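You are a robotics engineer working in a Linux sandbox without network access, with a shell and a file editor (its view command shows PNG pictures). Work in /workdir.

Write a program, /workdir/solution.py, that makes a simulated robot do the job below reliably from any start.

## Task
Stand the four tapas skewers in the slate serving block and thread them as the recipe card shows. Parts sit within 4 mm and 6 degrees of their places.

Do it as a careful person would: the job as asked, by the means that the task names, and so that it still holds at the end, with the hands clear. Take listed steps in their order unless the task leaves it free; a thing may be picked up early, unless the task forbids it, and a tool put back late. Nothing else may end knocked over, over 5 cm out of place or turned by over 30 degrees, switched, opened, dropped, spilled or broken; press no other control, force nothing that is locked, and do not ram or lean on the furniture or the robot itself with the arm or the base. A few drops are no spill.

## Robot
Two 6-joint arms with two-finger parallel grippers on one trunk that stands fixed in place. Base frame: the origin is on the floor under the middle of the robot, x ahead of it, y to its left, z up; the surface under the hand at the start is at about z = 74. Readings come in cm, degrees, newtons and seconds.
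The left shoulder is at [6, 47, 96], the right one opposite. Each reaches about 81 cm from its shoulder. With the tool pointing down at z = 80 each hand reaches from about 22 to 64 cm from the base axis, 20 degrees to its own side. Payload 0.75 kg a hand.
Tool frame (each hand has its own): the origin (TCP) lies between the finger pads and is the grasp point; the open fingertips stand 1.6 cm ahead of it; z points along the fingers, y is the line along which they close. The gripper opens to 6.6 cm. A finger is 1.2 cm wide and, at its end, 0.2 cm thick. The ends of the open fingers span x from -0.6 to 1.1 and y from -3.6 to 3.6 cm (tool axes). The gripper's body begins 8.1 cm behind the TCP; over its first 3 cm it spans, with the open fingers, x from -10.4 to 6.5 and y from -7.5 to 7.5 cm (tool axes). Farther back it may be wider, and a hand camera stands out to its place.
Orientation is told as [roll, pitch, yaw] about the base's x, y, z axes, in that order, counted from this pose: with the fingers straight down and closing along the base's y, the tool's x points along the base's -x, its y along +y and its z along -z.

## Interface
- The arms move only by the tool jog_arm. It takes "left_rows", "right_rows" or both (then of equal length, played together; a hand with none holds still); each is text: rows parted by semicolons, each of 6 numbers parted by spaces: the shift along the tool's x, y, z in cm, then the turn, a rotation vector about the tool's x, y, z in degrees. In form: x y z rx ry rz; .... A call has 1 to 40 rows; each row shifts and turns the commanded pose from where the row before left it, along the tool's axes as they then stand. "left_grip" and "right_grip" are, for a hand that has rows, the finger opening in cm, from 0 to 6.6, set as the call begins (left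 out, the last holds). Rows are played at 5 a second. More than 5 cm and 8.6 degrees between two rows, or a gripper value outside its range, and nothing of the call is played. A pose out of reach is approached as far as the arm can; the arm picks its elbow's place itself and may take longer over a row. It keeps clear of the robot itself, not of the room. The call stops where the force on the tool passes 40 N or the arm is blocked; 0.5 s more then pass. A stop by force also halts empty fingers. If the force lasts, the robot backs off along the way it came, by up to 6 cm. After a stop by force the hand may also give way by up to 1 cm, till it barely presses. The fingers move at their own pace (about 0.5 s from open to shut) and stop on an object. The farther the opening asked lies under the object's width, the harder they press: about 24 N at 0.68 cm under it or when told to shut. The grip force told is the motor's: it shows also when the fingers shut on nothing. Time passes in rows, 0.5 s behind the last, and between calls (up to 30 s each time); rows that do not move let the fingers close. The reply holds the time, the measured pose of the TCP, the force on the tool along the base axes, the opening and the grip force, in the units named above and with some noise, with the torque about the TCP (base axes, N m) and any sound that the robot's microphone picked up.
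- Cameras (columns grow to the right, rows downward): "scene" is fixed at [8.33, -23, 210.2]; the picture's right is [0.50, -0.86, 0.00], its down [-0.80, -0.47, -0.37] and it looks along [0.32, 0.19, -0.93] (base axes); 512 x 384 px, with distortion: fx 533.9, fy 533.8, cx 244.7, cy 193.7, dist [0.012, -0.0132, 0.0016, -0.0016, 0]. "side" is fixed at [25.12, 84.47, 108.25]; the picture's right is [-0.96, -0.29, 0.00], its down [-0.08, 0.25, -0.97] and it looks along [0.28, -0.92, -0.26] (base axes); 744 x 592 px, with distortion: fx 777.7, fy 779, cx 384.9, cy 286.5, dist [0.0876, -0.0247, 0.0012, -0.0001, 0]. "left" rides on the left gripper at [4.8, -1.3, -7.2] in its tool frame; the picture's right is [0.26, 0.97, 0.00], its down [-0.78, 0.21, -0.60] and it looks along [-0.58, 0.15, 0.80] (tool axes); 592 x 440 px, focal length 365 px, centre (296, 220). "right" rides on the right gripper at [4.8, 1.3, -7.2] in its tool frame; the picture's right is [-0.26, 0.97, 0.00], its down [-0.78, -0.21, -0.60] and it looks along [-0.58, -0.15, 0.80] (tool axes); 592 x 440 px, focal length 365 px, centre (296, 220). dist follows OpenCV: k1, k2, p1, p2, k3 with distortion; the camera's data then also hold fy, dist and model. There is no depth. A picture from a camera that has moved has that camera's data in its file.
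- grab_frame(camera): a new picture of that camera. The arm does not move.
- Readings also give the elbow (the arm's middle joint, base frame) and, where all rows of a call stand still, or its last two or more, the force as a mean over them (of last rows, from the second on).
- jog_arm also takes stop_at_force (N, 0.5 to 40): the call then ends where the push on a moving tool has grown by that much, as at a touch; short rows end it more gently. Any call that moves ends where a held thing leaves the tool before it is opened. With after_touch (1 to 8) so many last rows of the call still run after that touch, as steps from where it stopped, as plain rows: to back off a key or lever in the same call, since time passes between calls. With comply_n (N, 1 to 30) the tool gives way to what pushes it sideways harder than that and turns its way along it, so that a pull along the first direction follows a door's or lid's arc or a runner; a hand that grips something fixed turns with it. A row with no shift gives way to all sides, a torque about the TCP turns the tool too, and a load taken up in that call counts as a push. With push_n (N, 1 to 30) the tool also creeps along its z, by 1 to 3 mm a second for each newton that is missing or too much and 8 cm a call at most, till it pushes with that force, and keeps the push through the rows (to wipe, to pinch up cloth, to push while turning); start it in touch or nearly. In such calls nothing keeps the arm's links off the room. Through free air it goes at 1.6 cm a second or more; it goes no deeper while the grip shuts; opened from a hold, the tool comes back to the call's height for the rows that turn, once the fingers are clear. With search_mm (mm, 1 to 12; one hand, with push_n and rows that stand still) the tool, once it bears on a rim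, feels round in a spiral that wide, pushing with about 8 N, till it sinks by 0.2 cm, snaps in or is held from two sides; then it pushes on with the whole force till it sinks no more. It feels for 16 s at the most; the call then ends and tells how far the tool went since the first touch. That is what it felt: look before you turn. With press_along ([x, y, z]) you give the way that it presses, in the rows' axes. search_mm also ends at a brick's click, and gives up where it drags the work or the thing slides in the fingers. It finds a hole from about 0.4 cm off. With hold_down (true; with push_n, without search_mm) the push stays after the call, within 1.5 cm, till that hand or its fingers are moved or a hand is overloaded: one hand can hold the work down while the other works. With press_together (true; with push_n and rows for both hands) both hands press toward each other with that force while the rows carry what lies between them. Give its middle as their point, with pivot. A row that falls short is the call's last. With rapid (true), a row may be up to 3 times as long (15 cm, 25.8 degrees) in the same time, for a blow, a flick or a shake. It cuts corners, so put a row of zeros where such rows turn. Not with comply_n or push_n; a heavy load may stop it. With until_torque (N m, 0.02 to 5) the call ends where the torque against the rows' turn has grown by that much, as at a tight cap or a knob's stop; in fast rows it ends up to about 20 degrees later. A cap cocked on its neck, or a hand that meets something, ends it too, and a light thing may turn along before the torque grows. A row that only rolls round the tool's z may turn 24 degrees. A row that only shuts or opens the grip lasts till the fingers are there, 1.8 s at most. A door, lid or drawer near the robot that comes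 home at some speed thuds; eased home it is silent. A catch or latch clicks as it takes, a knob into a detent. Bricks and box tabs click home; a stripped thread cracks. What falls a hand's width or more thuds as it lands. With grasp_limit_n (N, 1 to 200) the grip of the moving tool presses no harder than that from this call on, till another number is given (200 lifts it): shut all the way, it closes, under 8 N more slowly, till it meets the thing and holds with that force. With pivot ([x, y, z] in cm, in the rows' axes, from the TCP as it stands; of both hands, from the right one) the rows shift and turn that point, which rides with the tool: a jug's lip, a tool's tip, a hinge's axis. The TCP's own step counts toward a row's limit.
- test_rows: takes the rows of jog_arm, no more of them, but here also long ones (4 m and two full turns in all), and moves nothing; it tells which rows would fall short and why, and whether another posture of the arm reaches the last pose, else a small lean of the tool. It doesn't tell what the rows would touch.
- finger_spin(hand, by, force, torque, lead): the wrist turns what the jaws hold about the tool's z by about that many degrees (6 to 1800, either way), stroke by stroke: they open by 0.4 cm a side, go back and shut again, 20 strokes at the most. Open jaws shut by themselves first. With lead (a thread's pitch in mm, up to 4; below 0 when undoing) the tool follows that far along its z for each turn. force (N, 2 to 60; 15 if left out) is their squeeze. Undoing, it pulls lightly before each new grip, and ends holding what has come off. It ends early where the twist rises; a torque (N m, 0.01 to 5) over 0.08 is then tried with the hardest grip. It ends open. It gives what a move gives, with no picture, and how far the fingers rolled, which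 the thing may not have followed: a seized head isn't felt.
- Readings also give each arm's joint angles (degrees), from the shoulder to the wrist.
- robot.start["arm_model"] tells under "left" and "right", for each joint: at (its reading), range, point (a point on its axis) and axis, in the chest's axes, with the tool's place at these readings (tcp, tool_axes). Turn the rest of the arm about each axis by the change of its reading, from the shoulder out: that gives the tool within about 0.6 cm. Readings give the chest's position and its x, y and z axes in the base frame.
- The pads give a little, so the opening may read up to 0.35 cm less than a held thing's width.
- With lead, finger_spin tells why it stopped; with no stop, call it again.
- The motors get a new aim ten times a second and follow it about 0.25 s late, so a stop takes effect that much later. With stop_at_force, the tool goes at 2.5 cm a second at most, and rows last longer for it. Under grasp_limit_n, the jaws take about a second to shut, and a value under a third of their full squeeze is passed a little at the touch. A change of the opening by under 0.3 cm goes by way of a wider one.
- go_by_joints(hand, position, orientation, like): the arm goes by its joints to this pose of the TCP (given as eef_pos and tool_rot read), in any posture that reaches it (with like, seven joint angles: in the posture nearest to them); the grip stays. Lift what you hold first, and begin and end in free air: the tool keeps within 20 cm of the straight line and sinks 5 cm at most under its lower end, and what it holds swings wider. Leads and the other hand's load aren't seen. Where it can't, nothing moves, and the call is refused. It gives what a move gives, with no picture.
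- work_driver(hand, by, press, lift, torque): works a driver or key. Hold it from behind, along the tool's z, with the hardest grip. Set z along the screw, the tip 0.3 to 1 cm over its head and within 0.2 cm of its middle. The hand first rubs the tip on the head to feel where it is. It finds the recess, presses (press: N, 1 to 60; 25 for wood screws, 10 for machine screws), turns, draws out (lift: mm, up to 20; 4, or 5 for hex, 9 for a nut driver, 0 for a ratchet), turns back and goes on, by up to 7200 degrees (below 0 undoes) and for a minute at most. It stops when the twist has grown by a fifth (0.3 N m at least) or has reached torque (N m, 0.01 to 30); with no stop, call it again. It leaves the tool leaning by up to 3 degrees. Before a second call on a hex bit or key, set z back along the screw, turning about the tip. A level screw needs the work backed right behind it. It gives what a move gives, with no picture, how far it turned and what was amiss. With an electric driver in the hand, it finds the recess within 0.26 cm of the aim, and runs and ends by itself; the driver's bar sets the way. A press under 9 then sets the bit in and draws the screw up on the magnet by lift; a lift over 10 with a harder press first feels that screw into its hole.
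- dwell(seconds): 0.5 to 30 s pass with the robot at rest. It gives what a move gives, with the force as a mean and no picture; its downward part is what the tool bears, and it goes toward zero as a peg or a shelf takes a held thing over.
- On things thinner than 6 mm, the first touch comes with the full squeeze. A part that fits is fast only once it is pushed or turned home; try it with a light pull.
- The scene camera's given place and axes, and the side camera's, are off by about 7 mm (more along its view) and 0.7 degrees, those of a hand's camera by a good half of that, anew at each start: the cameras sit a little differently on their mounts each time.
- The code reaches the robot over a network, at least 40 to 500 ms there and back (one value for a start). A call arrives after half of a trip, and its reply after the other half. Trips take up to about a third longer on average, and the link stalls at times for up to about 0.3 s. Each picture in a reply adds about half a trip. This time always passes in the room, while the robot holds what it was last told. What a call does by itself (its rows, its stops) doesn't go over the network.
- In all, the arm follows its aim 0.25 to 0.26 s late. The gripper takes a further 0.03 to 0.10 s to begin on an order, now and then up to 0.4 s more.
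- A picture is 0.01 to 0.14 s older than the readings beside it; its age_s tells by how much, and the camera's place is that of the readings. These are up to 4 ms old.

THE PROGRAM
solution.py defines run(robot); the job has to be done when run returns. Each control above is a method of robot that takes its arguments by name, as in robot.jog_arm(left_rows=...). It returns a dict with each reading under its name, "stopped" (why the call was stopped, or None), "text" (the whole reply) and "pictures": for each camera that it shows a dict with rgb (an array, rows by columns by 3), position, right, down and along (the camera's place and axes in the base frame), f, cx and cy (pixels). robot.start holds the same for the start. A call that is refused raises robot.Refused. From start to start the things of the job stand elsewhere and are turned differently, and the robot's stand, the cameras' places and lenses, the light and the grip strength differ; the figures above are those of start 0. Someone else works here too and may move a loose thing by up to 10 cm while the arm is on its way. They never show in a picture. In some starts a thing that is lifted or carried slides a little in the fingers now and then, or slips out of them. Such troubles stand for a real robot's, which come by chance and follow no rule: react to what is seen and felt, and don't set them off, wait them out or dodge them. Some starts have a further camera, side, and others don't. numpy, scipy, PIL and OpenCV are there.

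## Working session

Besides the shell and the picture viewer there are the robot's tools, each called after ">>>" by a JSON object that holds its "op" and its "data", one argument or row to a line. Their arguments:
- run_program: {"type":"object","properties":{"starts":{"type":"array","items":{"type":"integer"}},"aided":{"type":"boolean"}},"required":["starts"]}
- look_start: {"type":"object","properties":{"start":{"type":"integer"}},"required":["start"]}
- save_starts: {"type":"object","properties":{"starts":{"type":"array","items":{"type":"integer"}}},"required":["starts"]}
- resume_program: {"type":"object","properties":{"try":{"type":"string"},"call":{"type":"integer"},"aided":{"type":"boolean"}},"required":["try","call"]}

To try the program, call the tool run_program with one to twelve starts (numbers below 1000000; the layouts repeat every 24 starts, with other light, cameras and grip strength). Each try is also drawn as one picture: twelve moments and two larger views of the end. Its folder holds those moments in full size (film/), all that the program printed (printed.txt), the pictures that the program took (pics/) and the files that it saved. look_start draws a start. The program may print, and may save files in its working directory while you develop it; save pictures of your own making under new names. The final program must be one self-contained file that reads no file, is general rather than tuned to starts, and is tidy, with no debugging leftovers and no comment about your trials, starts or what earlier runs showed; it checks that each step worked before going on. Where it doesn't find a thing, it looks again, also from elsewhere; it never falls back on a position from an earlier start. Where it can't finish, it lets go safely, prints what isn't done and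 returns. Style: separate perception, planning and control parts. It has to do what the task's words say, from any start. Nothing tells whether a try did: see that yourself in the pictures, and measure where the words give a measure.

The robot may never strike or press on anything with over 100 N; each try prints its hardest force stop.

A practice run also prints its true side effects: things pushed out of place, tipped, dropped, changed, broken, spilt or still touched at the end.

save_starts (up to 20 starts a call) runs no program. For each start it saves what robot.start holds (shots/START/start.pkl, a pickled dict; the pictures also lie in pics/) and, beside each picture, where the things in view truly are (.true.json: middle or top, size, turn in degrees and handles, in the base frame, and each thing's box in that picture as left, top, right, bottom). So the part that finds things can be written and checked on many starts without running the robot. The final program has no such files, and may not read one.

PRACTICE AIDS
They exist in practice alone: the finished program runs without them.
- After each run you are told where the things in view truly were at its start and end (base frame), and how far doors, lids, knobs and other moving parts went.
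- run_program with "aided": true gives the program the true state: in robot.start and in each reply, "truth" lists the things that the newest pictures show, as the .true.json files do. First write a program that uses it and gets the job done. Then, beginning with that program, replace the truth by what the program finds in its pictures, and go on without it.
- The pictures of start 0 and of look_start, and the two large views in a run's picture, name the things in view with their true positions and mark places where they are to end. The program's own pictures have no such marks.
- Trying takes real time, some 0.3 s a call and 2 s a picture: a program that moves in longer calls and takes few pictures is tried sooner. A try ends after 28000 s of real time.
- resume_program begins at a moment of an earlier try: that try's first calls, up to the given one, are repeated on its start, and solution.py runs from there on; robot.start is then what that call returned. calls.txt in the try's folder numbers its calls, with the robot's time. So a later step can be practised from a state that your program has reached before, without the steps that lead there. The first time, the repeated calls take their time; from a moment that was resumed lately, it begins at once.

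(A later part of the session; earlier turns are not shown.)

```bash
cd /workdir; cat src/47_plan.py src/50_arm.py
```

```text
# =============================================================================
# Planning: which move comes next
# =============================================================================

DETOUR, HOPELESS = 6.0, 80.0
# How far above a hole or a skewer's tip the last, careful part of the way begins.
ENTRY = 1.5
CROOKED = {"skewer": np.radians(2.2), "manchego": np.radians(3.5)}


def hole_berth(table, hole, but=None):
    """The berth for what belongs in a hole next."""
    stack, wanted = table.stacks[hole], table.next_on(hole)
    room = Room(table.things(but=[but] + stack[1:]))
    if not stack:
        return Berth(wanted.pose, ANY_TURN, ENTRY - PEG_END - COLLAR_TOP, 0.0, room, hole)
    to_tip = TABLE + COLLAR_IN_BLOCK + SKEWER_TIP - place(wanted.pose)[2]
    return Berth(wanted.pose, QUARTER_TURNS if wanted.name == "manchego" else ANY_TURN,
                 to_tip + wanted.shape.half[2] + ENTRY, to_tip - 0.8, room, hole)


def free_spots(table, thing):
    """Spots on the table or on a board that have room around them, and how much."""
    spots = GRID[::4, ::4].reshape(-1, 3)
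    spots = spots[(spots[:, 0] > 25.0) & (spots[:, 0] < 62.0) & (np.abs(spots[:, 1]) < 46.0)]
    spots = spots + np.multiply.outer(support(spots, table.slabs), UP)
    others = table.things(but=[thing])
    spots = spots[~covered(spots, others, ("block", "rack", "card"), 4.0)
                  & (covered(spots, others, ("board",), 2.5) == covered(spots, others, ("board",), -2.0))]
    skin = np.concatenate([carry(other.pose, other.shape.skin) for other in others if other.name != "board"])
    space = KDTree(skin[:, :2]).query(spots[:, :2])[0]
    return spots[space > 3.5], space[space > 3.5]


def resting_berths(table, thing, spot):
    """Berths at a spot: upright if the thing can stand, and lying in various directions if it cannot or lies."""
    room, half = Room(table.things(but=[thing])), thing.shape.parts[0].corners.max(0)
    berths = [] if thing.name == "skewer" else [Berth(frame(spot + half[2] * UP), ANY_TURN, 3.0, 0.0, room, None)]
    if thing.name == "skewer" or tilt_of(thing.pose) > np.radians(65):
        for heading in np.radians(np.arange(0.0, 360.0, 45.0)):
            pose = frame(spot + half[0] * UP, about(2, heading) @ about(1, np.pi / 2))
            beads = carry(pose, thing.shape.beads[:, :3])
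            if room.tree.query(beads)[0].min() > 2.5 and np.all(support(beads, table.slabs) == spot[2]):
                berths.append(Berth(pose, QUARTER_TURNS if thing.name == "manchego" else ANY_TURN, 3.0, 0.0, room, None))
    return berths


def laying_down(calibration, table, load, tool):
    """A tool pose near another that has a load just above a free spot, however it sits in the hand; or None."""
    spots, space = free_spots(table, load)
    spots = spots[np.argsort(np.linalg.norm(spots - place(tool), axis=1) - 3.0 * np.minimum(space, 9.0))[:60:4]]
    headings, leans = np.meshgrid(ANY_TURN[::2], np.radians(np.arange(-50.0, 51.0, 10.0)))
    tools = frame(rotation=leaning(headings.ravel(), leans.ravel(), 0.0))
    lowest = carry(tools, np.concatenate([carry(load.pose, load.shape.corners), FINGER]))[..., 2].min(1)
    heights = np.tile((tools @ load.pose)[:, 2, 3] - lowest, len(spots))
    tools = shifted(tools, spots[:, None] + np.multiply.outer(0.5 - lowest, UP)).reshape(-1, 4, 4)
    cost = heights + strain(calibration, tools) + strain(calibration, shifted(tools, 3.0 * UP))
    best = np.argsort(cost)[:min(300, np.isfinite(cost).sum())]
    if len(best):
        best = best[Room(table.things()).clearance(calibration.hand, tools[best], 4.0) > 1.0]
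    return tools[best[0]] if len(best) else None


def righting(part, block):
    """The motion that sets a skewer upright in its hole, or a cube square with the block."""
    if part.name == "skewer":
        pivot, rotation = along_axis(part, PEG_MIDDLE), turn_between(part.pose[:3, 2], UP)
    else:
        pivot, rotation = place(part.pose), about(2, off_square(heading_of(block.pose[:3, 0]) - own_heading(part)))
    return frame(pivot, rotation) @ frame(-pivot)


def is_crooked(part, block):
    return part.name in CROOKED and np.linalg.norm(turn_vector(axes(righting(part, block)))) > CROOKED[part.name]


def handle_of(part):
    """What to take hold of to set a part right: a skewer's bare point, or else the part itself."""
    return Thing("point", part.pose @ frame((SKEWER_TIP - POINT_LENGTH) * UP)) if part.name == "skewer" else copy.copy(part)


def layer_of(thing):
    return next(number for number, names in enumerate(RECIPE) if thing.name in names)


def onward_cost(calibrations, table, thing, pose, holes):
    """What it will cost to take a thing, put down so, to one of some holes when its turn has come."""
    later, staged = table.foreseen(layer_of(thing), but=thing), Thing(thing.name, pose)
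    options = pick_options(calibrations, later.things() + [staged], staged)
    moves = [direct_move(calibrations, staged, options, hole_berth(later, hole)) for hole in holes]
    return np.mean([move.cost if move else HOPELESS for move in moves]) if moves else 0.0


def holes_for(table, thing):
    layer = layer_of(thing)
    return [hole for hole, stack in enumerate(table.stacks) if len(stack) <= layer and RECIPE[layer][hole] == thing.name]


def staging_move(calibrations, table, thing, options, holes):
    """The best move of a thing to a free spot from which it gets to some holes; None if there is none."""
    spots, space = free_spots(table, thing)
    stretch = {hand: np.linalg.norm((spots - SHOULDER[hand])[:, :2], axis=1) for hand in HANDS}
    pairs = itertools.product([hand for hand in options if options[hand]], HANDS) if len(spots) else ()
    awkward = {(giver, taker): sum(excess(np.abs(stretch[hand] - 45.0) - 7.0, 7.0) for hand in {giver, taker})
               + excess(9.0 - space, 3.0) + 2.0 * covered(spots, table.slabs, ("block",), 12.0) for giver, taker in pairs}
    best = None
    for _ in range(5):
        for (giver, _), drawback in awkward.items():
            spot = spots[drawback.argmin()]
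            drawback[np.linalg.norm(spots - spot, axis=1) < 7.0] += 100.0
            for berth in resting_berths(table, thing, spot):
                move = direct_move(calibrations, thing, {giver: options[giver]}, berth)
                if move and (best is None or move.cost + DETOUR < best.cost):
                    onward = onward_cost(calibrations, table, thing, move.way.pose, holes)
                    best = cheapest([best, move._replace(cost=move.cost + DETOUR + onward)])
        if best and best.cost < HOPELESS / 3:
            break
    return best


def rescuing_move(calibrations, table):
    """A move that puts aside a piece which the skewers would fence in."""
    for piece in table.loose:
        if piece.name in PIECES and near(piece, place(table.block.pose), 30.0):
            fenced = table.foreseen(layer_of(piece) + 1, but=piece).things() + [piece]
            later = cheapest(sum(pick_options(calibrations, fenced, piece).values(), []))
            if later is None or later.cost > 8.0:
                options = pick_options(calibrations, table.things(), piece)
                now = cheapest(sum(options.values(), []))
                if now and (later is None or now.cost < later.cost - 4.0):
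                    return staging_move(calibrations, table, piece, options, holes_for(table, piece))
    return None


def clearing_move(calibrations, table, thing):
    """A move that puts aside a piece which lies in the way of a thing."""
    for other in table.loose:
        if other.name in PIECES and other is not thing and near(other, place(thing.pose), 6.0):
            if any(pick_options(calibrations, table.things(but=[other]), thing).values()):
                return staging_move(calibrations, table, other, pick_options(calibrations, table.things(), other),
                                    holes_for(table, other))
    return None


def shared_cost(moves, things, holes):
    """The least that it costs to share out things among holes."""
    return min(sum(min(moves[pair].cost, 20.0) if moves.get(pair) else 20.0 for pair in zip(order, holes))
               for order in itertools.permutations(things + [None] * (len(holes) - len(things)), len(holes)))


def next_move(calibrations, table, holding=None):
    """The move to make next, or None; holding gives the pick that a hand has already made, by hand.

    The hole that is farthest from the hand that serves it comes first, since full holes bar the way.
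    """
    wanted = {hole: table.next_on(hole).name for hole in table.open_holes()}
    rescue = rescuing_move(calibrations, table) if "skewer" in wanted.values() and not holding else None
    if rescue:
        return rescue
    options = {table.held: holding} if holding else {thing: pick_options(calibrations, table.things(), thing)
                                                     for thing in table.loose if thing.name in wanted.values()}
    moves = {(thing, hole): direct_move(calibrations, thing, options[thing], hole_berth(table, hole, thing))
             for thing in options for hole in wanted if wanted[hole] == thing.name}
    direct = {hole: min((move for (_, to), move in moves.items() if move and to == hole), default=None,
                        key=lambda move: move.cost + shared_cost(moves, [other for other in options if other is not move.thing],
                                                                 [other for other in wanted if other != hole]))
              for hole in wanted}

    def remoteness(hole):
        hands = [direct[hole].hand] if direct[hole] else HANDS
        return min(np.linalg.norm(place(table.next_on(hole).pose) - SHOULDER[hand]) for hand in hands)

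    holes = sorted(wanted, key=remoteness, reverse=True)
    for hole in holes:
        move = cheapest(moves.get((thing, hole)) for thing in options if thing.put_aside)
        if move and move.cost < 3 * DETOUR:
            return move
    for hole in holes:
        move = direct[hole]
        if move is None or move.cost > 2 * DETOUR:
            move = cheapest([move] + [staging_move(calibrations, table, thing, options[thing], [hole])
                                      for thing in options if thing.name == wanted[hole]])
        if move and move.cost < HOPELESS:
            return move
    if holding:
        return staging_move(calibrations, table, table.held, holding, holes_for(table, table.held))
    return cheapest(clearing_move(calibrations, table, thing) for thing in options)


# =============================================================================
# Control: one arm
# =============================================================================

GRIP_FORCE = 20.0


class Setback(Exception):
    """A step did not go as planned; the things have to be looked at again."""


class Rethink(Exception):
    """A thing lies or sits otherwise than a move was planned for; the move has to be planned anew."""


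class Arm:
    """Moves an arm to true tool poses, leading each joint by what it sags and what its friction holds back."""

    SAG = np.radians([0.0, 1.5, 0.75, 0.0, 0.1, 0.0])
    FRICTION = np.radians([0.2, 0.2, 0.5, 0.15, 0.3, 0.22])
    LOADED_FRICTION = np.radians([0.0, 0.85, 0.05, 0.0, 0.0, 0.0])
    SLACK, CREEPING_SLACK = np.radians(0.04), np.radians([0.03, 0.1, 0.08, 0.08, 0.08, 0.08])

    def __init__(self, robot, hand):
        self.robot, self.hand = robot, hand
        self.read(robot.start)
        mount = inverse(forward(hand, self.joints)) @ camera_pose(robot.start["pictures"][hand])
        self.calibration = Calibration(hand, mount, View(robot.start["pictures"][hand]))
        self.load, self.way_out, self.parked = None, None, False
        self.sense = np.zeros(6)
        self.surplus = np.zeros((2, 6))
        self.command = self.joints - self.lag(self.joints, self.sense)

    def read(self, reply):
        self.joints = backward(self.hand, pose_from_reading(reply[self.hand + "_eef_pos"], reply[self.hand + "_tool_rot"]))
        self.opening = min(reply[self.hand + "_grip_width"], WIDEST)

    def call(self, control, **arguments):
        try:
            reply = control(**arguments)
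        except self.robot.Refused as refusal:
            raise Setback(f"the {self.hand} arm refused a move: {refusal}") from refusal
        self.read(reply)
        self.parked = False
        if reply["stopped"]:
            self.command = self.joints - self.lag(self.joints, self.sense)
            raise Setback(f"the {self.hand} arm was stopped: {reply['stopped']}")

    @property
    def tool(self):
        return self.calibration.tool(self.joints)

    def lag(self, joints, sense):
        """By how much joints rest beyond their commands, after moving in a sense from -1 to 1."""
        load = gravity_load(self.hand, joints)
        learnt = 0.5 * ((1 - sense) * self.surplus[0] + (1 + sense) * self.surplus[1])
        return self.SAG * load - (self.FRICTION + self.LOADED_FRICTION * np.abs(load)) * sense + learnt

    def jump(self, tool):
        """Goes to a pose in free air by the robot's own way, which also ties the command to a known pose."""
        joints = self.calibration.joints_for(tool)
        asked = forward(self.hand, joints)
        self.sense = np.sign(joints - self.joints)
        self.call(self.robot.go_by_joints, hand=self.hand, position=place(asked).tolist(),
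                  orientation=reading_angles(asked).tolist())
        self.command = joints

    def rows_to(self, commands):
        """The rows of jog_arm that lead through joint commands, none of them too long."""
        rows = []
        for command in commands:
            distance, angle = gap(forward(self.hand, self.command), forward(self.hand, command))
            count = int(max(distance / 4.6, angle / np.radians(7.8))) + 1
            poses = forward(self.hand, np.linspace(self.command, command, count + 1))
            steps = twist_of(inverse(poses[:-1]) @ poses[1:])
            rows += [[*step[3:], *np.degrees(step[:3])] for step in steps]
            self.command = command
        return rows

    def play(self, rows, **options):
        for first in range(0, len(rows), 40):
            text = "; ".join(" ".join(f"{value:.5f}" for value in row) for row in rows[first:first + 40])
            self.call(self.robot.jog_arm, **{self.hand + "_rows": text}, **options)

    def follow(self, path, rest=2, free=True, slack=SLACK, **options):
        """Passes through joint readings, one a row. In free air, what is left over at the end is learnt."""
        commands, before = [], self.joints
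        for joints in path:
            self.sense = np.clip(self.sense + (joints - before) / slack, -1.0, 1.0)
            commands.append(joints - self.lag(joints, self.sense))
            before = joints
        self.play(self.rows_to(commands) + [[0.0] * 6] * rest, **options)
        left_over = self.joints - path[-1]
        if np.abs(left_over).max() > np.radians(5.0):
            self.command = self.joints - self.lag(self.joints, self.sense)
            raise Setback(f"the {self.hand} arm fell short of its way")
        if free:
            share = np.array([1 - self.sense, 1 + self.sense]) / (1 + self.sense**2)
            self.surplus = np.clip(self.surplus + share * left_over, -0.015, 0.015)

    def travel(self, path, **options):
        """Follows a finely spaced route at travelling speed, starting and ending gently."""
        count = len(path)
        rows = int(count / 3.0) + 3
        progress = np.cumsum(np.minimum(np.minimum(np.arange(1, rows + 1), np.arange(rows, 0, -1)), 3.0))
        self.follow(path[np.maximum(np.round(progress / progress[-1] * count).astype(int) - 1, 0)], **options)

    def glide(self, tool, step=1.0, **options):
        self.follow(straight(self.calibration, self.tool, tool, step), **options)

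    def locate(self, point, joints=None):
        """Where a point of the tool is, or would be at other joint readings."""
        return carry(self.calibration.tool(self.joints if joints is None else joints), point[None])[0]

    def creep(self, joints, free=True):
        """Goes a short way, with the joints that need not move resting in the middle of their friction."""
        rows = 1 + int(gap(self.tool, self.calibration.tool(joints))[0] / 0.5)
        self.sense = np.zeros(6)
        self.follow(np.linspace(self.joints, joints, rows + 1)[1:], free=free, slack=self.CREEPING_SLACK)

    def sink(self, point, height, free=True):
        """Takes a point of the tool to a height by the shoulder alone, whose arc is steep and does not waver."""
        self.creep(sinking(self.calibration, self.joints, point, height), free)

    def aim(self, point, target):
        """Sets the other joints so that sinking will take a point of the tool to a target, keeping above it."""
        for _ in range(8):
            if np.linalg.norm(self.locate(point, sinking(self.calibration, self.joints, point, target[2])) - target) < 0.05:
                return
            joints = creeping(self.calibration, self.joints, point, target)
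            joints[1] = min(self.joints[1], sinking(self.calibration, joints, point, target[2] + 0.45)[1])
            self.creep(joints)

    def fingers_at(self, opening):
        return {self.hand + "_grip": float(np.clip(opening, 0.0, WIDEST))}

    def wait(self, rows, **options):
        self.play([[0.0] * 6] * rows, **options)

    def grip(self, opening=0.0):
        self.wait(7, grasp_limit_n=GRIP_FORCE, **self.fingers_at(opening))

    def release(self, width):
        self.load = None
        self.wait(4, **self.fingers_at(width + RELEASE + 0.1))

    def holds_load(self):
        return self.load is not None and abs(self.opening - pressed_width(self.load)) < 0.5

    def carrying(self, pose, height=0.0):
        """The tool pose that has the load at a height above a pose."""
        return shifted(pose @ inverse(self.load.pose), height * UP)

    def look(self):
        picture = self.robot.grab_frame(camera=self.hand)["pictures"][self.hand]
        return self.calibration.view(picture, self.joints, self.opening)
```

```bash
cd /workdir; sed -n 1,270p src/60_job.py
```

```text
# =============================================================================
# Control: moving about and looking
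# =============================================================================

PARKED = {"left": frame((25.0, 42.0, 104.0), TOOL_DOWN), "right": frame((25.0, -42.0, 104.0), TOOL_DOWN)}
OVER_ALL, ABOVE_SKEWERS = 95.0, 87.5


class Workplace:
    """The two arms and the table, with the means to get about and to keep the table's state known."""

    def __init__(self, robot):
        self.robot, self.table = robot, None
        self.arms = {hand: Arm(robot, hand) for hand in HANDS}
        self.calibrations = {hand: arm.calibration for hand, arm in self.arms.items()}
        self.random = np.random.default_rng(0)

    def other(self, arm):
        return next(other for other in self.arms.values() if other is not arm)

    def travel(self, arm, tool, room, opening=None):
        options = {} if opening is None else arm.fingers_at(opening)
        path = route(arm.calibration, room, arm.tool, tool, max(arm.opening, opening or 0.0), arm.load)
        if path is None:
            raise Setback(f"the {arm.hand} arm found no free way")
        arm.way_out = None
        arm.travel(path, **options)
        if arm.load and not arm.holds_load():
            raise Setback(f"the {arm.load.name} slipped out")

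    def park(self, arm):
        if not arm.parked:
            self.travel(arm, PARKED[arm.hand], Room(self.table.things()))
            arm.parked = True

    def go(self, arm, tool, room, opening=None):
        self.park(self.other(arm))
        self.travel(arm, tool, room, opening)

    def look(self, arm):
        view, other = arm.look(), self.other(arm)
        view.screens += arm_bodies(other.hand, other.joints, other.opening)
        return view

    def look_past_load(self, arm):
        view = self.look(arm)
        if arm.load:
            view.screens += Thing(arm.load.name, view.tool @ arm.load.pose).bodies()
        return view

    def look_from_near(self, arm, tool, points, room, apart_from=(), opening=None):
        """A view of some points from a vantage near a tool pose, as a list that is empty if there is none."""
        there = vantage(arm.calibration, room, tool, points, opening or arm.opening, arm.load, apart_from, self.random)
        if there is None:
            return []
        self.go(arm, there, room, opening)
        return [self.look_past_load(arm)]

    def come_looking(self, arm, tool, points, room, count, opening=None):
        """Goes to a tool pose by way of some vantages. Returns their views of some points."""
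        views = []
        for _ in range(count):
            eyes = [place(view.pose) for view in views] + [place(tool @ arm.calibration.mount())]
            views += self.look_from_near(arm, tool, points, room, eyes, opening)
        self.go(arm, tool, room, opening)
        return views

    def tour(self, tools):
        """Views from tool poses high over the table, given by hand."""
        room, views = Room(self.table.things(), ABOVE_SKEWERS), {hand: [] for hand in HANDS}
        for arm in sorted(self.arms.values(), key=lambda arm: arm.parked):
            for tool in in_order(arm.calibration, tools[arm.hand], arm.joints):
                if place(arm.tool)[2] < OVER_ALL - 3.0:
                    self.go(arm, raised(arm.hand, arm.tool, OVER_ALL), Room(self.table.things()))
                if route(arm.calibration, room, arm.tool, tool, WIDEST, arm.load) is not None:
                    self.go(arm, tool, room, None if arm.load else WIDEST)
                    views[arm.hand].append(self.look_past_load(arm))
        return views

    def survey(self, points, views=()):
        """Looks at some points from several sides, beyond what some views show, and updates the table."""
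        points = points[~covered(points, self.table.slabs, ("card",), 0.0)]
        wanted = np.full(len(points), 2.5)
        for hand, view in views:
            wanted = np.maximum(wanted - worth(self.calibrations[hand], view.tool[None], points)[0], 0.0)
        room = Room(self.table.things(), ABOVE_SKEWERS)
        more = self.tour(covering_poses(self.calibrations, room, points, wanted, self.random))
        self.table.update([view for _, view in views] + more["left"] + more["right"])

    def survey_all(self, views=()):
        self.survey(spots_around(np.array([45.0, -5.0, TABLE]), 62.0), views)

    def overview(self):
        """The fixed camera's view, with the arms out of the way."""
        for arm in self.arms.values():
            if not arm.parked:
                arm.jump(raised(arm.hand, arm.tool, 104.0))
                arm.jump(PARKED[arm.hand])
                arm.parked = True
        view = View(self.robot.grab_frame(camera="scene")["pictures"]["scene"])
        view.screens = [body for arm in self.arms.values() for body in arm_bodies(arm.hand, arm.joints, WIDEST)]
        view.wood = table_tone([view])
        return view

    def set_up(self):
        """Finds the block, calibrates both arms on it and finds everything else."""
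        for attempt in range(5):
            scene = [self.overview()]
            block = Thing("block", slab_guesses(scene, "block", 3)[attempt // 2])
            self.table = Table([block] + [Thing(name, pose) for name, count in (("card", 1), ("rack", 1), ("board", 2))
                                          for pose in slab_guesses(scene, name, count)])
            room = Room(self.table.things(), ABOVE_SKEWERS)
            views = self.tour({hand: calibration_poses(self.calibrations[hand], room, block, self.random) for hand in HANDS})
            if min(calibrate(self.calibrations, block, views).values()) > 0.7:
                break
        else:
            raise Setback("the serving block was not found")
        if block.pose[1, 0] > 0.0:
            block.pose = block.pose @ frame(rotation=about(2, np.pi))
        self.survey_all([(hand, view) for hand in HANDS for view in views[hand]])

    def withdraw(self, arm):
        """Takes a hand out of whatever it was doing, and notes if it has lost its load."""
        if arm.parked and not arm.load:
            return
        arm.wait(3)
        if not arm.holds_load():
            width = pressed_width(arm.load) if arm.load else arm.opening
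            self.table.held = None if arm.load else self.table.held
            arm.release(max(width, arm.opening))
        if arm.way_out is not None:
            way_out, arm.way_out = arm.way_out, None
            arm.glide(way_out, 0.7, free=False)
        arm.glide(raised(arm.hand, arm.tool, OVER_ALL), 2.0, free=False)
        arm.jump(arm.tool)

    def take_stock(self, spots):
        """Looks round some spots, and all over the table if something is missing then."""
        for arm in self.arms.values():
            self.withdraw(arm)
        self.survey(np.concatenate([spots_around(spot, 10.0) for spot in spots]))
        for _ in range(2):
            if self.table.missing():
                self.survey_all()


# =============================================================================
# Control: picking things up and putting them in place
# =============================================================================

# Where to aim, try after try, along and across the camera's line of sight, in steps that suit a peg or a bore.
AIMS = np.array([(0.0, 0.0), (0.0, 0.0), (1.0, 0.0), (-1.0, 0.0), (0.0, 1.0), (0.0, -1.0)])
PEG_AIM, BORE_AIM = 0.13, 0.28
CROSSING = 0.85


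def skin_points(thing):
    return carry(thing.pose, thing.shape.parts[0].corners[::5])


def shaft_points(skewer):
    return carry(skewer.pose, np.outer([4.0, 6.0, 8.0, SKEWER_TIP], UP))


class Handling:
    """One move of one thing by one arm."""

    def __init__(self, workplace, move):
        self.workplace, self.table, self.arm = workplace, workplace.table, workplace.arms[move.hand]
        self.thing, self.pick, self.berth, self.way = move.thing, move.pick, move.berth, move.way

    def fetch(self):
        """Goes to the thing, closes in on it by sight, grips it and lifts it."""
        workplace, arm, thing, pick = self.workplace, self.arm, self.thing, self.pick
        hover, planned = backed(pick.tool, BACK_OFF), copy.copy(thing)
        views = workplace.come_looking(arm, hover, skin_points(thing), Room(self.table.things()), 1, pick.opening)
        views.append(workplace.look(arm))
        self.recognise(views, planned)
        arm.way_out = hover
        for distance in (3.0, 0.3):
            arm.glide(backed(following(pick.tool, planned, thing), distance), 0.8, free=distance > 1.0)
            views.append(workplace.look(arm))
            self.track(views)
        arm.glide(following(pick.tool, planned, thing), 0.3, free=False)
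        arm.grip()
        arm.load = Thing(thing.name, inverse(arm.tool) @ thing.pose)
        self.table.take(thing)
        if not arm.holds_load():
            raise Setback(f"the fingers did not get hold of the {thing.name}")
        arm.way_out = shifted(arm.tool, 3.5 * UP)
        arm.glide(arm.way_out, 0.7)
        self.check_grip()

    def recognise(self, views, planned):
        """Makes sure that the thing is there, and lies as the pick was planned for."""
        thing = self.thing
        found = self.table.follow(thing, views, self.table.around(thing))
        if found.merit < LIKELY:
            raise Setback(f"the {thing.name} is not where it was")
        thing.pose = found.thing.pose
        if (gap(thing.pose, planned.pose)[0] > 1.0 or abs(tilt_of(thing.pose) - tilt_of(planned.pose)) > np.radians(14)
                or is_lying(thing) != is_lying(planned)
                or is_lying(thing) and abs(thing.pose[:3, 2] @ planned.pose[:3, 2]) < np.cos(np.radians(20))):
            raise Rethink

    def track(self, views):
        """Refines the thing's pose, having made sure that the newest view still shows it there."""
        thing, bodies = self.thing, self.table.around(self.thing)
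        turns = (3.0, 3.0) if is_lying(thing) else (1.0, 3.0 * (thing.name == "manchego"))
        if fit(thing, views[-1:], leeway(*turns, 0.2, 0.1), 0.3, bodies).edges < LIKELY:
            raise Setback(f"the {thing.name} has moved")
        thing.pose = fit(thing, views, leeway(*turns, 0.3, 0.2), 0.3, bodies).pose

    def check_grip(self):
        """Looks how the load sits in the fingers. Returns the view, and whether the load has slid."""
        arm = self.arm
        if not arm.holds_load():
            raise Setback(f"the {self.thing.name} slipped out")
        view = self.workplace.look(arm)
        found = fit_held(arm.load, view)
        if found.merit < LIKELY:
            raise Setback(f"the {self.thing.name} cannot be made out between the fingers")
        distance, angle = gap(arm.load.pose, found.thing.pose)
        arm.load = found.thing
        view.screens += Thing(arm.load.name, view.tool @ arm.load.pose).bodies()
        return view, distance > 0.35 or angle > np.radians(6.0)

    def deliver(self):
        """Takes the load into its berth, lets go and checks that it sits there."""
        arm = self.arm
        if self.berth.hole is None:
            self.set_down()
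        else:
            self.mate()
        self.table.put(self.way.pose, self.berth.hole)
        arm.release(arm.opening)
        arm.glide(arm.way_out, 0.8)
        self.check_seated()

    def bring_over(self, points, count):
        """Carries the load to where its way into the berth begins. Returns views of some points there."""
        arm, berth = self.arm, self.berth
        for _ in range(3):
            self.way = placings(arm.calibration, self.thing.name, [arm.load.pose], berth)[0]
            if self.way is None:
                raise Rethink
            views = self.workplace.come_looking(arm, arm.carrying(self.way.pose, berth.entry), points, berth.room, count)
            view, slid = self.check_grip()
            if not slid:
                return views + [view]
        raise Setback(f"the {self.thing.name} keeps sliding in the fingers")

    def set_down(self):
        arm = self.arm
        self.bring_over(None, 0)
        arm.way_out = arm.tool
        arm.glide(arm.carrying(self.way.pose, 1.0), 0.6)
        arm.glide(arm.carrying(self.way.pose, 0.1), 0.3, free=False)

    def mate(self):
        """Sets a skewer's peg into its hole, or threads a piece on its skewer; after a miss it aims anew."""
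        arm, stack = self.arm, self.table.stacks[self.berth.hole]
        for aim in AIMS:
            if stack:
                mouth, middle = self.find_tip(stack[0], self.bring_over(shaft_points(stack[0]), 2))
            else:
                rim = ring(0.8, -COLLAR_TOP, 6) + place(self.berth.pose)
                mouth = middle = self.find_hole(self.bring_over(rim, 2))
```

```bash
cd /workdir; sed -n 270,520p src/60_job.py
```

```text
                mouth = middle = self.find_hole(self.bring_over(rim, 2))
            sight = heading_of(mouth - place(arm.tool @ arm.calibration.mount()))
            offset = about(2, sight)[:, :2] @ aim * (BORE_AIM if stack else PEG_AIM)
            if self.enter(mouth + offset) and not self.check_grip()[1]:
                return self.slide_home(mouth + offset, middle + offset)
            print(f"The {self.thing.name} did not go straight into place; trying again.")
            arm.glide(arm.way_out, 0.6, free=False)
        raise Setback(f"the {self.thing.name} does not go into its place")

    def find_hole(self, views):
        """The middle of the hole's mouth, as the newest views show it."""
        block = self.table.block
        found = fit(block, views, leeway(0.3, 0.5, 0.3, 0.2), 0.5, self.table.around(block), trusting_last(views))
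        hole = np.array([[BLOCK_HOLES[self.berth.hole], 0.0, block.shape.half[2]]])
        if found.edges < SLAB_EDGES or np.linalg.norm(carry(found.pose, hole) - carry(block.pose, hole)) > 0.9:
            raise Setback("the block is not where it was")
        return carry(found.pose, hole)[0]

    def find_tip(self, skewer, views):
        """Where a skewer's tip is, as the newest views show it, and where it would be with the skewer upright."""
        found = fit_standing(skewer, views, self.table.around(skewer), trusting_last(views))
        if found.edges < LIKELY:
            raise Setback("a skewer is not where it was")
        skewer.pose = found.pose
        tip = along_axis(skewer, SKEWER_TIP)
        leans = is_crooked(skewer, self.table.block)
        return tip, carry(righting(skewer, self.table.block), tip[None])[0] if leans else tip

    def pointing(self, spot):
        """The tool pose that has the load turned as in its berth, with its lower end at a spot."""
        return self.arm.carrying(frame(spot - self.thing.shape.corners[:, 2].min() * UP, axes(self.way.pose)))

    def enter(self, mouth):
        """Takes the load's lower end a little way past a mouth or a tip. Returns whether nothing held it up."""
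        arm, level = self.arm, self.pointing(mouth)
        end, arm.way_out = carry(inverse(level), mouth[None])[0], shifted(level, ENTRY * UP)
        start = sinking(arm.calibration, arm.calibration.joints_for(level), end, mouth[2] + ENTRY)
        arm.glide(arm.calibration.tool(start), 0.5)
        arm.sink(end, mouth[2] + 0.8)
        arm.aim(end, mouth - 0.05 * UP)
        arm.sink(end, mouth[2] - CROSSING, free=False)
        return arm.locate(end)[2] < mouth[2] - 0.3

    def slide_home(self, mouth, middle):
        """Takes the load down as far as the hand can follow it, drawing a leaning skewer upright on the way."""
        arm, depth = self.arm, self.berth.entry - ENTRY - self.way.drop - 0.25
        depths = np.linspace(CROSSING, depth, int((depth - CROSSING) / 2.0) + 2)[1:]
        beyond = 0.25 * unit((middle - mouth) * [1.0, 1.0, 0.0])
        arm.way_out = self.pointing(middle + ENTRY * UP)
        for number, down in enumerate(depths):
            tool = self.pointing(middle + beyond * (number == 0) - down * UP)
            arm.glide(tool, 0.4, free=down < depths[-1])
            if place(arm.tool)[2] - place(tool)[2] > 0.8:
                raise Setback(f"the {self.thing.name} stuck on its way down")

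    def check_seated(self):
        """Makes sure, from a second side if need be, that the thing is where it was put."""
        thing, views = self.thing, []
        check = self.table.follow if self.berth.hole is None else fit_seated
        for least in (SURE, LIKELY):
            views += self.workplace.look_from_near(self.arm, self.arm.tool, skin_points(thing), Room(self.table.things()),
                                                   [place(view.pose) for view in views])
            found = check(thing, views, self.table.around(thing)) if views else Find(0.0, thing)
            if found.merit > least:
                thing.pose = found.thing.pose
                return
        raise Setback(f"the {thing.name} is not seen in its place")


def trusting_last(views):
    """Slack for the cameras of some views, where it is the last one that the hand will move on from."""
    return np.append(np.full(len(views) - 1, 0.05), 0.0)


def set_right(workplace, part):
    """Looks closely at a skewer or a cube in the block and sets it right if it is crooked. Returns whether it was."""
    table, planned = workplace.table, handle_of(part)
    options = pick_options(workplace.calibrations, table.things(), planned)
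    hand, pick = min(((hand, pick) for hand in options for pick in options[hand]), key=lambda option: option[1].cost,
                     default=(None, None))
    if pick is None:
        return False
    arm, hover = workplace.arms[hand], backed(pick.tool, BACK_OFF)
    points = shaft_points(part) if part.name == "skewer" else skin_points(part)
    views = workplace.come_looking(arm, hover, points, Room(table.things()), 2, pick.opening) + [workplace.look(arm)]
    found = fit_seated(part, views, table.around(part))
    if found.merit < LIKELY:
        raise Setback(f"a {part.name} in the block cannot be made out")
    part.pose = found.thing.pose
    if not is_crooked(part, table.block):
        return False
    handle, motion = handle_of(part), righting(part, table.block)
    tool, arm.way_out = following(pick.tool, planned, handle), hover
    for distance, step in ((2.5, 0.8), (1.0, 0.5), (0.0, 0.3)):
        arm.glide(backed(tool, distance), step, free=distance > 0.0)
    held = place(inverse(arm.tool) @ handle.pose) * [1.0, 0.0, 1.0]
    arm.grip(0.1)
    if part.name == "skewer":
        for _ in range(2):
            arm.creep(creeping(arm.calibration, arm.joints, held, place(motion @ handle.pose)))
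    else:
        arm.glide(motion @ arm.tool, 0.5, free=False)
    part.pose = motion @ part.pose
    arm.release(arm.opening + 0.6)
    arm.glide(backed(arm.tool, BACK_OFF), 0.7)
    return True


def lay_down(workplace, arm):
    """Lets go of a load just above a free spot, however it sits in the hand. Returns that spot."""
    table = workplace.table
    tool = laying_down(arm.calibration, table, arm.load, arm.tool)
    if tool is None:
        raise Setback(f"there is no place to put the {arm.load.name} down")
    workplace.go(arm, shifted(tool, 3.0 * UP), Room(table.things()))
    arm.way_out = arm.tool
    arm.glide(tool, 0.5, free=False)
    table.held = None
    arm.release(arm.opening)
    arm.glide(arm.way_out, 0.8)
    return place(tool)


# =============================================================================
# The job
# =============================================================================

class Job:
    """Makes move after move, and looks at things again after each setback, until the block is seen complete."""

    def __init__(self, workplace):
        self.workplace, self.table = workplace, workplace.table
        self.doubts, self.upright = [], []
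        self.idle_rounds = self.troubles_in_hand = 0
        self.rightings = Counter()

    def work(self):
        setbacks = 0
        for _ in range(120):
            try:
                if self.doubts:
                    self.workplace.take_stock(self.doubts)
                self.doubts = []
                if not self.step():
                    return
                self.doubts = []
            except Rethink:
                self.doubts = []
            except Setback as setback:
                print(f"Setback: {setback}.")
                self.doubts = self.doubts or [place(self.table.block.pose)]
                self.troubles_in_hand += self.table.held is not None
                setbacks += 1
                if setbacks > 20:
                    return

    def step(self):
        """Does what needs doing next. Returns whether there may be more to do."""
        table = self.table
        if not table.held:
            self.troubles_in_hand = 0
            for stack in table.stacks:
                if len(stack) > 1 and is_crooked(stack[-1], table.block) and self.set_right(stack[-1]):
                    self.workplace.take_stock(self.doubts)
                    return True
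        return self.advance() if table.open_holes() else not self.finish()

    def set_right(self, part):
        """Has a part set right unless that was tried often enough. Returns whether the part was moved."""
        self.rightings[part] += 1
        self.doubts = [place(part.pose)]
        return self.rightings[part] <= 4 and set_right(self.workplace, part)

    def advance(self):
        """Makes the next move, or looks all over the table if there is none. Returns whether to go on."""
        workplace, table = self.workplace, self.table
        holder = next((arm for arm in workplace.arms.values() if arm.load), None)
        holding = holder and {holder.hand: [Pick(0.0, holder.tool, holder.load.pose, holder.opening)]}
        move = next_move(workplace.calibrations, table, holding) if self.troubles_in_hand < 2 else None
        if move is None and holder:
            workplace.take_stock([lay_down(workplace, holder)])
        elif move is None:
            self.idle_rounds += 1
            if self.idle_rounds > 3:
                return False
            workplace.survey_all()
        else:
            self.make(move)
        return True

    def make(self, move):
        handling = Handling(self.workplace, move)
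        try:
            if not self.table.held:
                self.doubts = [place(move.thing.pose)]
                handling.fetch()
            self.doubts = [place(move.berth.pose)]
            self.upright = []
            handling.deliver()
        except Setback:
            move.thing.failed_picks.append(move.pick.tool)
            raise

    def finish(self):
        """Looks the block over and straightens what is crooked. Returns whether all was in order."""
        table = self.table
        self.workplace.take_stock([along_axis(stack[0], 4.0) for stack in table.stacks])
        if table.open_holes():
            return False
        moved = False
        for stack in table.stacks:
            if stack[0] not in self.upright:
                if self.set_right(stack[0]):
                    moved = True
                else:
                    self.upright.append(stack[0])
        return not moved and not any(self.set_right(part) for stack in table.stacks for part in stack[1:]
                                     if is_crooked(part, table.block))


def clear_away(workplace):
    """Puts down what a hand still holds and takes both hands out of the way."""
    for arm in workplace.arms.values():
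        workplace.withdraw(arm)
        if arm.load:
            lay_down(workplace, arm)
    for arm in workplace.arms.values():
        workplace.park(arm)


def report(table):
    for hole in range(len(BLOCK_HOLES)):
        stack = table.stacks[hole] if table else []
        faults = ([f"it lacks the {layer[hole]}" for layer in RECIPE[len(stack):]]
                  + [f"the {part.name} is crooked" for part in stack if is_crooked(part, table.block)])
        print(f"Hole {hole + 1}: " + (f"NOT DONE, {', '.join(faults)}." if faults else "done."))


def run(robot):
    workplace = Workplace(robot)
    try:
        workplace.set_up()
        Job(workplace).work()
    except Setback as setback:
        print(f"Giving up: {setback}.")
    try:
        if workplace.table:
            clear_away(workplace)
    except Setback as setback:
        print(f"The hands could not be cleared: {setback}.")
    report(workplace.table)
```

```bash
cd /workdir; cat tools/t_skewer.py; cat tools/runlib.py; cat dev/hooks.py; cat dev/trace.py; cat dev/record.py; cat tools/edit.py
```

```text
from runlib import *
import lib
CASES=[(4,154,206),(4,207,256),(9,148,197),(9,198,246),(12,150,198),(12,199,247)]
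_s=skewer_along; LOG=[]
def s2(m,w,V,th):
    f=_s(m,w,V,th); LOG.append((m,w,f)); return f
lib.skewer_along=s2
def trueposes(s):
    fn='/workdir/runs/016_start%d/skewers.pkl'%s
    if not os.path.exists(fn):
        a,b=[c for c in CASES if c[0]==s][0][1],[c for c in CASES if c[0]==s][1][2]
        R=Replay('016_start%d'%s); t=R.table(b); V=views(R,a,b); out=[]; bod=bodies_of(t.things())
        T={tuple(x['centre']):x for k in R.pics(a,b) for x in R.by[k]['truth'] or [] if x['name']=='tapas skewer'}
        for c,x in T.items():
            c=np.array(c)+[.15,.18,0]; best=None
            for h in range(0,360,6 if x['tilt'] else 360):
                th=Thing('skewer',frame(c,about(2,np.radians(h))@about(1,np.radians(x['tilt'])))@frame(-3.1*UP))
                f=fit(th,best_views(V,th,bod,6),leeway(3,3,.15,.1),.2,bod,pivot=frame(c))
                if best is None or f.edges>best.edges: best=f
            out.append(best.pose); print('true',best.edges,place(best.pose),best.pose[:3,2])
        pickle.dump(out,open(fn,'wb'))
    return [Thing('skewer',p) for p in pickle.load(open(fn,'rb'))]
for s,a,b in (CASES[:3],CASES[:2:-1])[int(sys.argv[1])]:
    R=Replay('016_start%d'%s); t=R.table(b); V=views(R,a,b); S=trueposes(s)
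    for k in S:
        LOG.clear(); t0=time.time(); F=find_skewers(V,t.things()+[o for o in S if o is not k],Counter(skewer=1))
        ok=[f.thing is not None and gap(f.thing.pose,k.pose)[0]<.7 and f.thing.pose[:3,2]@k.pose[:3,2]>.98 for m,w,f in LOG]
        print(s,a,place(k.pose).round(),'t%.0f'%np.degrees(tilt_of(k.pose)),'NONE' if not F else 'ok' if gap(F[0].pose,k.pose)[0]<.7 else 'WRONG','%.0fs'%(time.time()-t0),' '.join(('*' if o else '')+'%.0f'%(100*f.merit) for o,(m,w,f) in zip(ok,LOG)),flush=True)
from lib import *
def load(run):
    """calls and the pictures of a recorded run"""
    C=pickle.load(open(run+'/calls.pkl','rb'))
    files=[f for f in sorted(glob.glob(run+'/pics/*.png'),key=lambda f:int(f.split('/')[-1].split('_')[0])) if '/000_' not in f]
    P=[]; last=C[0][2]
    for k,(n,kw,r) in enumerate(C):
        if k==0 or isinstance(r,str): continue
        if 'left_eef_pos' in r: last=r
        if n=='grab_frame':
            c=kw['camera']; P.append(dict(call=k,cam=c,meta=r['pictures'][c],file=files[len(P)] if len(P)<len(files) else None,r=last,truth=r.get('truth')))
            assert P[-1]['file'] is None or c in P[-1]['file'],(P[-1]['file'],c)
    return C,P
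def joints_of(h,r): return backward(h,pose_from_reading(r[h+'_eef_pos'],r[h+'_tool_rot']))
def mkview(cal,p): h=p['cam']; return cal[h].view(picture(p),joints_of(h,p['r']),min(6.6,p['r'][h+'_grip_width']))
def calibrated(run,verbose=True):
    s=int(run.split('start')[1])
    if os.path.exists(run+'/calls.pkl'):
        C,P=load(run); st=C[0][2]; sel={h:[p for p in P if p['cam']==h][1:9] for h in HANDS}
    else:
        st=start(s); P=oldrun(run); sel={h:[p for p in P if p['cam']==h and p['tag'] in ('cal','')][:12] for h in HANDS}
    cal={h:Calibration(h,inverse(pose_from_reading(st[h+'_eef_pos'],st[h+'_tool_rot']))@camera_pose(st['pictures'][h]),View(start(0)['pictures'][h])) for h in HANDS}
    views={h:[mkview(cal,p) for p in sel[h]] for h in HANDS}
    T=truethings(truth(s%24)); b=[x for x in T if x.name=='block'][0]; true=b.pose.copy(); t=time.time()
    q=calibrate(cal,b,views); off=b.pose@inverse(true)
    if verbose:
        print(run,q,'blk err',twist_of(inverse(true)@b.pose),'%.1f s'%(time.time()-t))
        for h in HANDS: e=cal[h].errors; print('  ',np.degrees(e[:6]),np.degrees(e[6:10]),e[10:13],np.degrees(e[13:16]),e[16:])
    for x in T:
        if x is not b: x.pose=off@x.pose
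    return cal,b,T,P,off
def surveyed(run):
    cal,b,T,P,off=calibrated(run,False); V=[]
    for p in P:
        if p['cam'] in HANDS:
            v=mkview(cal,p); o=[h for h in HANDS if h!=p['cam']][0]; v.screens+=arm_bodies(o,joints_of(o,p['r']),6.6); V.append(v)
    p=P[0]; sc=View(picture(p)); sc.screens=[x for h in HANDS for x in arm_bodies(h,joints_of(h,p['r']),6.6)]; sc.wood=table_tone([sc])
    return cal,b,T,V,sc
RUNS=[f'runs/010_start{s}' for s in (1,2,6,11,13,14,15,16,19,21,22,23)]
class Replay:
    def __init__(s,run):
        s.run=run='/workdir/runs/'+run; s.C,s.P=load(run); st=s.C[0][2]; s.by={p['call']:p for p in s.P}
        s.cal={h:Calibration(h,inverse(pose_from_reading(st[h+'_eef_pos'],st[h+'_tool_rot']))@camera_pose(st['pictures'][h]),View(dict(st['pictures'][h],rgb=np.zeros((440,592,3),np.uint8)))) for h in HANDS}
        s.states=sorted(int(f[-8:-4]) for f in glob.glob(run+'/state_*.pkl')); s.table(0)
    def table(s,call):
        n=max([k for k in s.states if k<=call] or s.states[:1]); d=s.state=pickle.load(open(s.run+'/state_%04d.pkl'%n,'rb'))
        for h in HANDS: s.cal[h].errors=d['errors'][h]; s.cal[h].wood=d['wood'][h]
        t=Table([Thing(*x) for x in d['slabs']]); t.unsure=set(); t.loose=[Thing(*x) for x in d['loose']]; t.stacks=[[Thing(*x) for x in k] for k in d['stacks']]
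        return t
    def view(s,call): return mkview(s.cal,s.by[call])
    def pics(s,a,b): return [k for k in s.by if a<=k<=b]
    def show(s,calls,name,cols=3,z=0.7):
        ims=[]
        for k in calls:
            im=cv2.resize(cv2.imread(s.by[k]['file']),(int(592*z),int(440*z)),interpolation=cv2.INTER_AREA); cv2.putText(im,str(k),(4,16),0,.6,(0,255,255),2); ims.append(im)
        grid(ims,name,cols)
def grid(ims,name,cols=3):
    ims=list(ims)+[np.zeros_like(ims[0])]*(-len(ims)%cols)
    cv2.imwrite('/workdir/view/'+name+'.png',np.vstack([np.hstack(ims[i:i+cols]) for i in range(0,len(ims),cols)]))
def commands(C):
    """per jog call: dict(call,hand,cmds (rows x6), q0, q1, t0,t1, force)"""
    cmd={h:None for h in HANDS}; out=[]; last=C[0][2]
    for k,(n,kw,r) in enumerate(C):
        if k==0 or isinstance(r,str) or 'left_eef_pos' not in r: continue
        if n=='go_by_joints': cmd[kw['hand']]=pose_from_reading(kw['position'],kw['orientation'])
        if n=='jog_arm':
            h='left' if 'left_rows' in kw else 'right'
            if cmd[h] is not None:
                before=backward(h,cmd[h]); P=[]
                for row in kw[h+'_rows'].split(';'):
                    v=np.array(row.split(),float); cmd[h]=cmd[h]@frame(v[:3],turn(np.radians(v[3:]))); P.append(cmd[h])
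                out.append(dict(call=k,hand=h,c0=before,cmds=backward(h,np.array(P)),q0=joints_of(h,last),q1=joints_of(h,r),t0=last['clock'],t1=r['clock'],force=r[h+'_force'],stopped=r['stopped'],w=r[h+'_grip_width']))
                if r['stopped']: cmd[h]=None
        last=r
    return out
def views(R,a,b):
    V=[]
    for k in R.pics(a,b):
        p=R.by[k]
        if p['cam'] not in HANDS: continue
        v=R.view(k); o=[h for h in HANDS if h!=p['cam']][0]; v.screens+=arm_bodies(o,joints_of(o,p['r']),6.6); v.k=k; V.append(v)
    return V


SKEWER_DROPS = {4, 9, 12}
def hooks(start, wrap, note, WP):
    if start in SKEWER_DROPS:
        def work(job):
            W = job.workplace; T = job.table
            for k in range(4):
                m = next_move(W.calibrations, T); h = Handling(W, m); h.fetch(); arm = h.arm
                path = route(arm.calibration, m.berth.room, arm.tool, arm.carrying(m.way.pose, m.berth.entry + 2), arm.opening, arm.load)
                arm.way_out = None; arm.travel(path[:max(3, int(len(path) * (0.25, 0.5, 0.7, 0.9)[k]))]); note('DROP at', place(arm.tool))
                if k == 0: arm.wait(1, **arm.fingers_at(arm.opening + 0.5)); arm.wait(3, **arm.fingers_at(0.0)); note('width', arm.opening); W.look(arm)
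                arm.release(2.0); T.held = None; W.withdraw(arm)
            note('SURVEY'); W.survey_all(); note('SURVEY'); W.survey_all(); next_move(W.calibrations, T)
        Job.work = work


def _trace():
    g = globals(); R = []
    def note(*a): R[0].note(*a)
    def tru(name, at):
        c = [t for t in R[0].truth or [] if SHORT.get(t['name']) == name]
        if not c: return ''
        t = min(c, key=lambda t: np.linalg.norm(np.array(t['centre']) - at)); return 'TRUE %s y%.0f t%.0f' % (t['centre'], t['yaw'], t['tilt'])
    def wrap(owner, name, before=None, after=None):
        f = g[name] if owner is None else getattr(owner, name)
        def w(*a, **k):
            if before: before(*a, **k)
            r = f(*a, **k)
            if after: after(r, *a, **k)
            return r
        if owner is None: g[name] = w
        else: setattr(owner, name, w)
    def show(t): return '%s %s t%.0f h%.0f' % (t.name, place(t.pose), np.degrees(tilt_of(t.pose)), np.degrees(own_heading(t)))
    def state(W):
        n = len(R[0].calls) - 1
        pickle.dump(dict(errors={h: c.errors for h, c in W.calibrations.items()}, wood={h: c.wood for h, c in W.calibrations.items()},
             slabs=[(t.name, t.pose) for t in W.table.slabs], loose=[(t.name, t.pose) for t in W.table.loose], stacks=[[(t.name, t.pose) for t in s] for s in W.table.stacks],
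             loads={h: a.load and (a.load.name, a.load.pose) for h, a in W.arms.items()}), open('state_%04d.pkl' % n, 'wb'))
    WP = []  # hooks_first
    import os
    START = int(os.getcwd().split('start')[-1]) if 'start' in os.getcwd() else -1
    if 'hooks' in g: g['hooks'](START, wrap, note, WP)
    wrap(Workplace, '__init__', after=lambda r, s, *a: WP.append(s))
    wrap(None, 'calibrate', after=lambda r, *a: note('calibrated', r))
    wrap(None, 'next_move', before=lambda *a: state(WP[0]), after=lambda m, *a: note('=== NONE' if m is None else '=== %s %s -> %s cost %.1f lean %.0f drop %.1f open %.1f' % (m.hand, show(m.thing), m.berth.hole if m.berth.hole is not None else place(m.berth.pose), m.cost, np.degrees(tilt_of(m.pick.tool)), m.way.drop, m.pick.opening)))
    wrap(Table, 'update', after=lambda r, s, v: note('update', len(v), 'views; missing', dict(s.missing()), 'stacks', [len(x) for x in s.stacks], 'blk', place(s.block.pose), [show(t) for t in s.loose if is_lying(t)]))
    wrap(Table, 'follow', after=lambda r, s, t, v, b: note(' follow %.2f' % r.merit, show(r.thing), 'd', place(r.thing.pose) - place(t.pose), len(v)))
    wrap(None, 'fit_seated', after=lambda r, t, v, b: note(' seated %.2f' % r.merit, t.name, place(r.thing.pose) - place(t.pose), 't%.1f' % np.degrees(tilt_of(r.thing.pose)), 'yaw %.1f' % np.degrees(off_square(own_heading(r.thing) - heading_of(WP[0].table.block.pose[:3, 0]))) if t.name == 'manchego' else '', len(v), tru(t.name, place(t.pose))))
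    wrap(Handling, 'track', after=lambda r, s, v: note(' track', show(s.thing)))
    wrap(None, 'fit_held', after=lambda r, l, v: note(' held %.2f' % r.merit, place(r.thing.pose), 'moved %.2f %.1f' % (gap(l.pose, r.thing.pose)[0], np.degrees(gap(l.pose, r.thing.pose)[1])), 'axis', r.thing.pose[:3, 2], 'w %.2f' % v.opening))
    wrap(Handling, 'find_hole', after=lambda r, s, v: note(' hole', r - place(s.berth.pose) + UP, len(v)))
    wrap(None, 'fit_standing', after=lambda r, t, v, *a: len(a) > 1 and note(' tip %.2f' % r.edges, along_axis(Thing('skewer', r.pose), SKEWER_TIP) - along_axis(t, SKEWER_TIP), 't%.1f' % np.degrees(tilt_of(r.pose)), len(v), tru('skewer', place(t.pose))))
    CR = []
    AIM = []
    def crept(r, s, *a, **k):
        if not AIM: return
        end, m = AIM; Rr = about(2, heading_of(m - SHOULDER[s.hand]))
        CR.append('%.0f,%.0f/%.2f' % (*((s.locate(end, sinking(s.calibration, s.joints, end, m[2] - 0.05)) - m) @ Rr)[:2] * 100, s.locate(end)[2] - m[2]))
    wrap(Arm, 'creep', after=crept)
    def entering(s, m): CR.clear(); AIM[:] = [carry(inverse(s.pointing(m)), m[None])[0], m]
    wrap(Handling, 'enter', before=entering, after=lambda r, s, m: (AIM.clear(), note(' enter', r, *CR, R[0].last.get(s.arm.hand + '_force'), 'p%.0f r%.0f' % tuple(np.degrees(s.arm.joints[[4, 3]])))))
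    wrap(Handling, 'slide_home', after=lambda r, s, m, mid: note(' home', place(s.arm.tool) - place(s.pointing(mid - (s.berth.entry - ENTRY - s.way.drop) * UP)), R[0].last.get(s.arm.hand + '_force')))
    wrap(None, 'set_right', before=lambda w, p: (CR.clear(), state(w), note('=== right', show(p))), after=lambda r, w, p: note(' righted', r, *CR))
    wrap(None, 'lay_down', before=lambda w, a: note('=== lay down'))
    for E in (Setback, Rethink):
        def init(s, *a, E=E): Exception.__init__(s, *a); note('!!!', E.__name__, *a)
        E.__init__ = init
    inner = g['run']
    def run(robot):
        R.append(Recorder(robot))
        try: inner(R[0])
        except Exception:
            import traceback; note(traceback.format_exc()); print(traceback.format_exc()[-500:])
        R[0].save(); note('END cpu %.0f clock %.0f' % (time.process_time(), R[0].last.get('clock', 0)))
    g['run'] = run
_trace()


# ---- development only
import pickle, time
class Recorder:
    def __init__(s, robot):
        s.robot = robot; s.Refused = robot.Refused; s.start = robot.start; s.calls = []; s.notes = []; s.truth = robot.start.get('truth')
        s.calls.append(('start', {}, s.clean(robot.start)))
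    def clean(s, r):
        d = {k: v for k, v in r.items() if k != 'pictures'}
        d['pictures'] = {c: {a: b for a, b in p.items() if a != 'rgb'} for c, p in r.get('pictures', {}).items()}
        return d
    def __getattr__(s, name):
        def call(**kw):
            try: r = getattr(s.robot, name)(**kw)
            except s.Refused as e:
                s.calls.append((name, kw, str(e))); raise
            s.calls.append((name, kw, s.clean(r))); s.last = r
            if r.get('truth'): s.truth = r['truth']
            if len(s.calls) % 50 == 0: s.save()
            return r
        return call
    def note(s, *a):
        with open('notes.txt', 'a') as f: print(len(s.calls) - 1, *a, file=f)
    def save(s): pickle.dump(s.calls, open('calls.pkl', 'wb'))
np.set_printoptions(precision=2, suppress=True, linewidth=220)
SHORT={'slate serving block':'block','tapas skewer':'skewer','chorizo slice':'chorizo','manchego cube':'manchego','green olive':'olive','gherkin chunk':'gherkin','pearl onion':'onion','cherry tomato':'tomato'}
def truethings(T):
    out=[]
    for t in T:
        if t['name'] not in SHORT: continue
        n=SHORT[t['name']]; c=np.array(t['centre'],float)
        if n=='block': c[2]-=1.7
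        if n=='skewer': c[2]-=3.1
        th=Thing(n,frame(c,about(2,np.radians(t['yaw'])))); th.tilt=t['tilt']; out.append(th)
    return out
def sub(p,*pairs):
    p='/workdir/'+p; s=open(p).read()
    for a,b in pairs:
        assert s.count(a)==1,(p,s.count(a),a)
        s=s.replace(a,b)
    open(p,'w').write(s)
def cut(p,first,last,new):
    """replace from the text first up to (not including) the text last"""
    p='/workdir/'+p; s=open(p).read(); i=s.index(first); j=s.index(last,i+1) if last else len(s)
    open(p,'w').write(s[:i]+new+s[j:])
```

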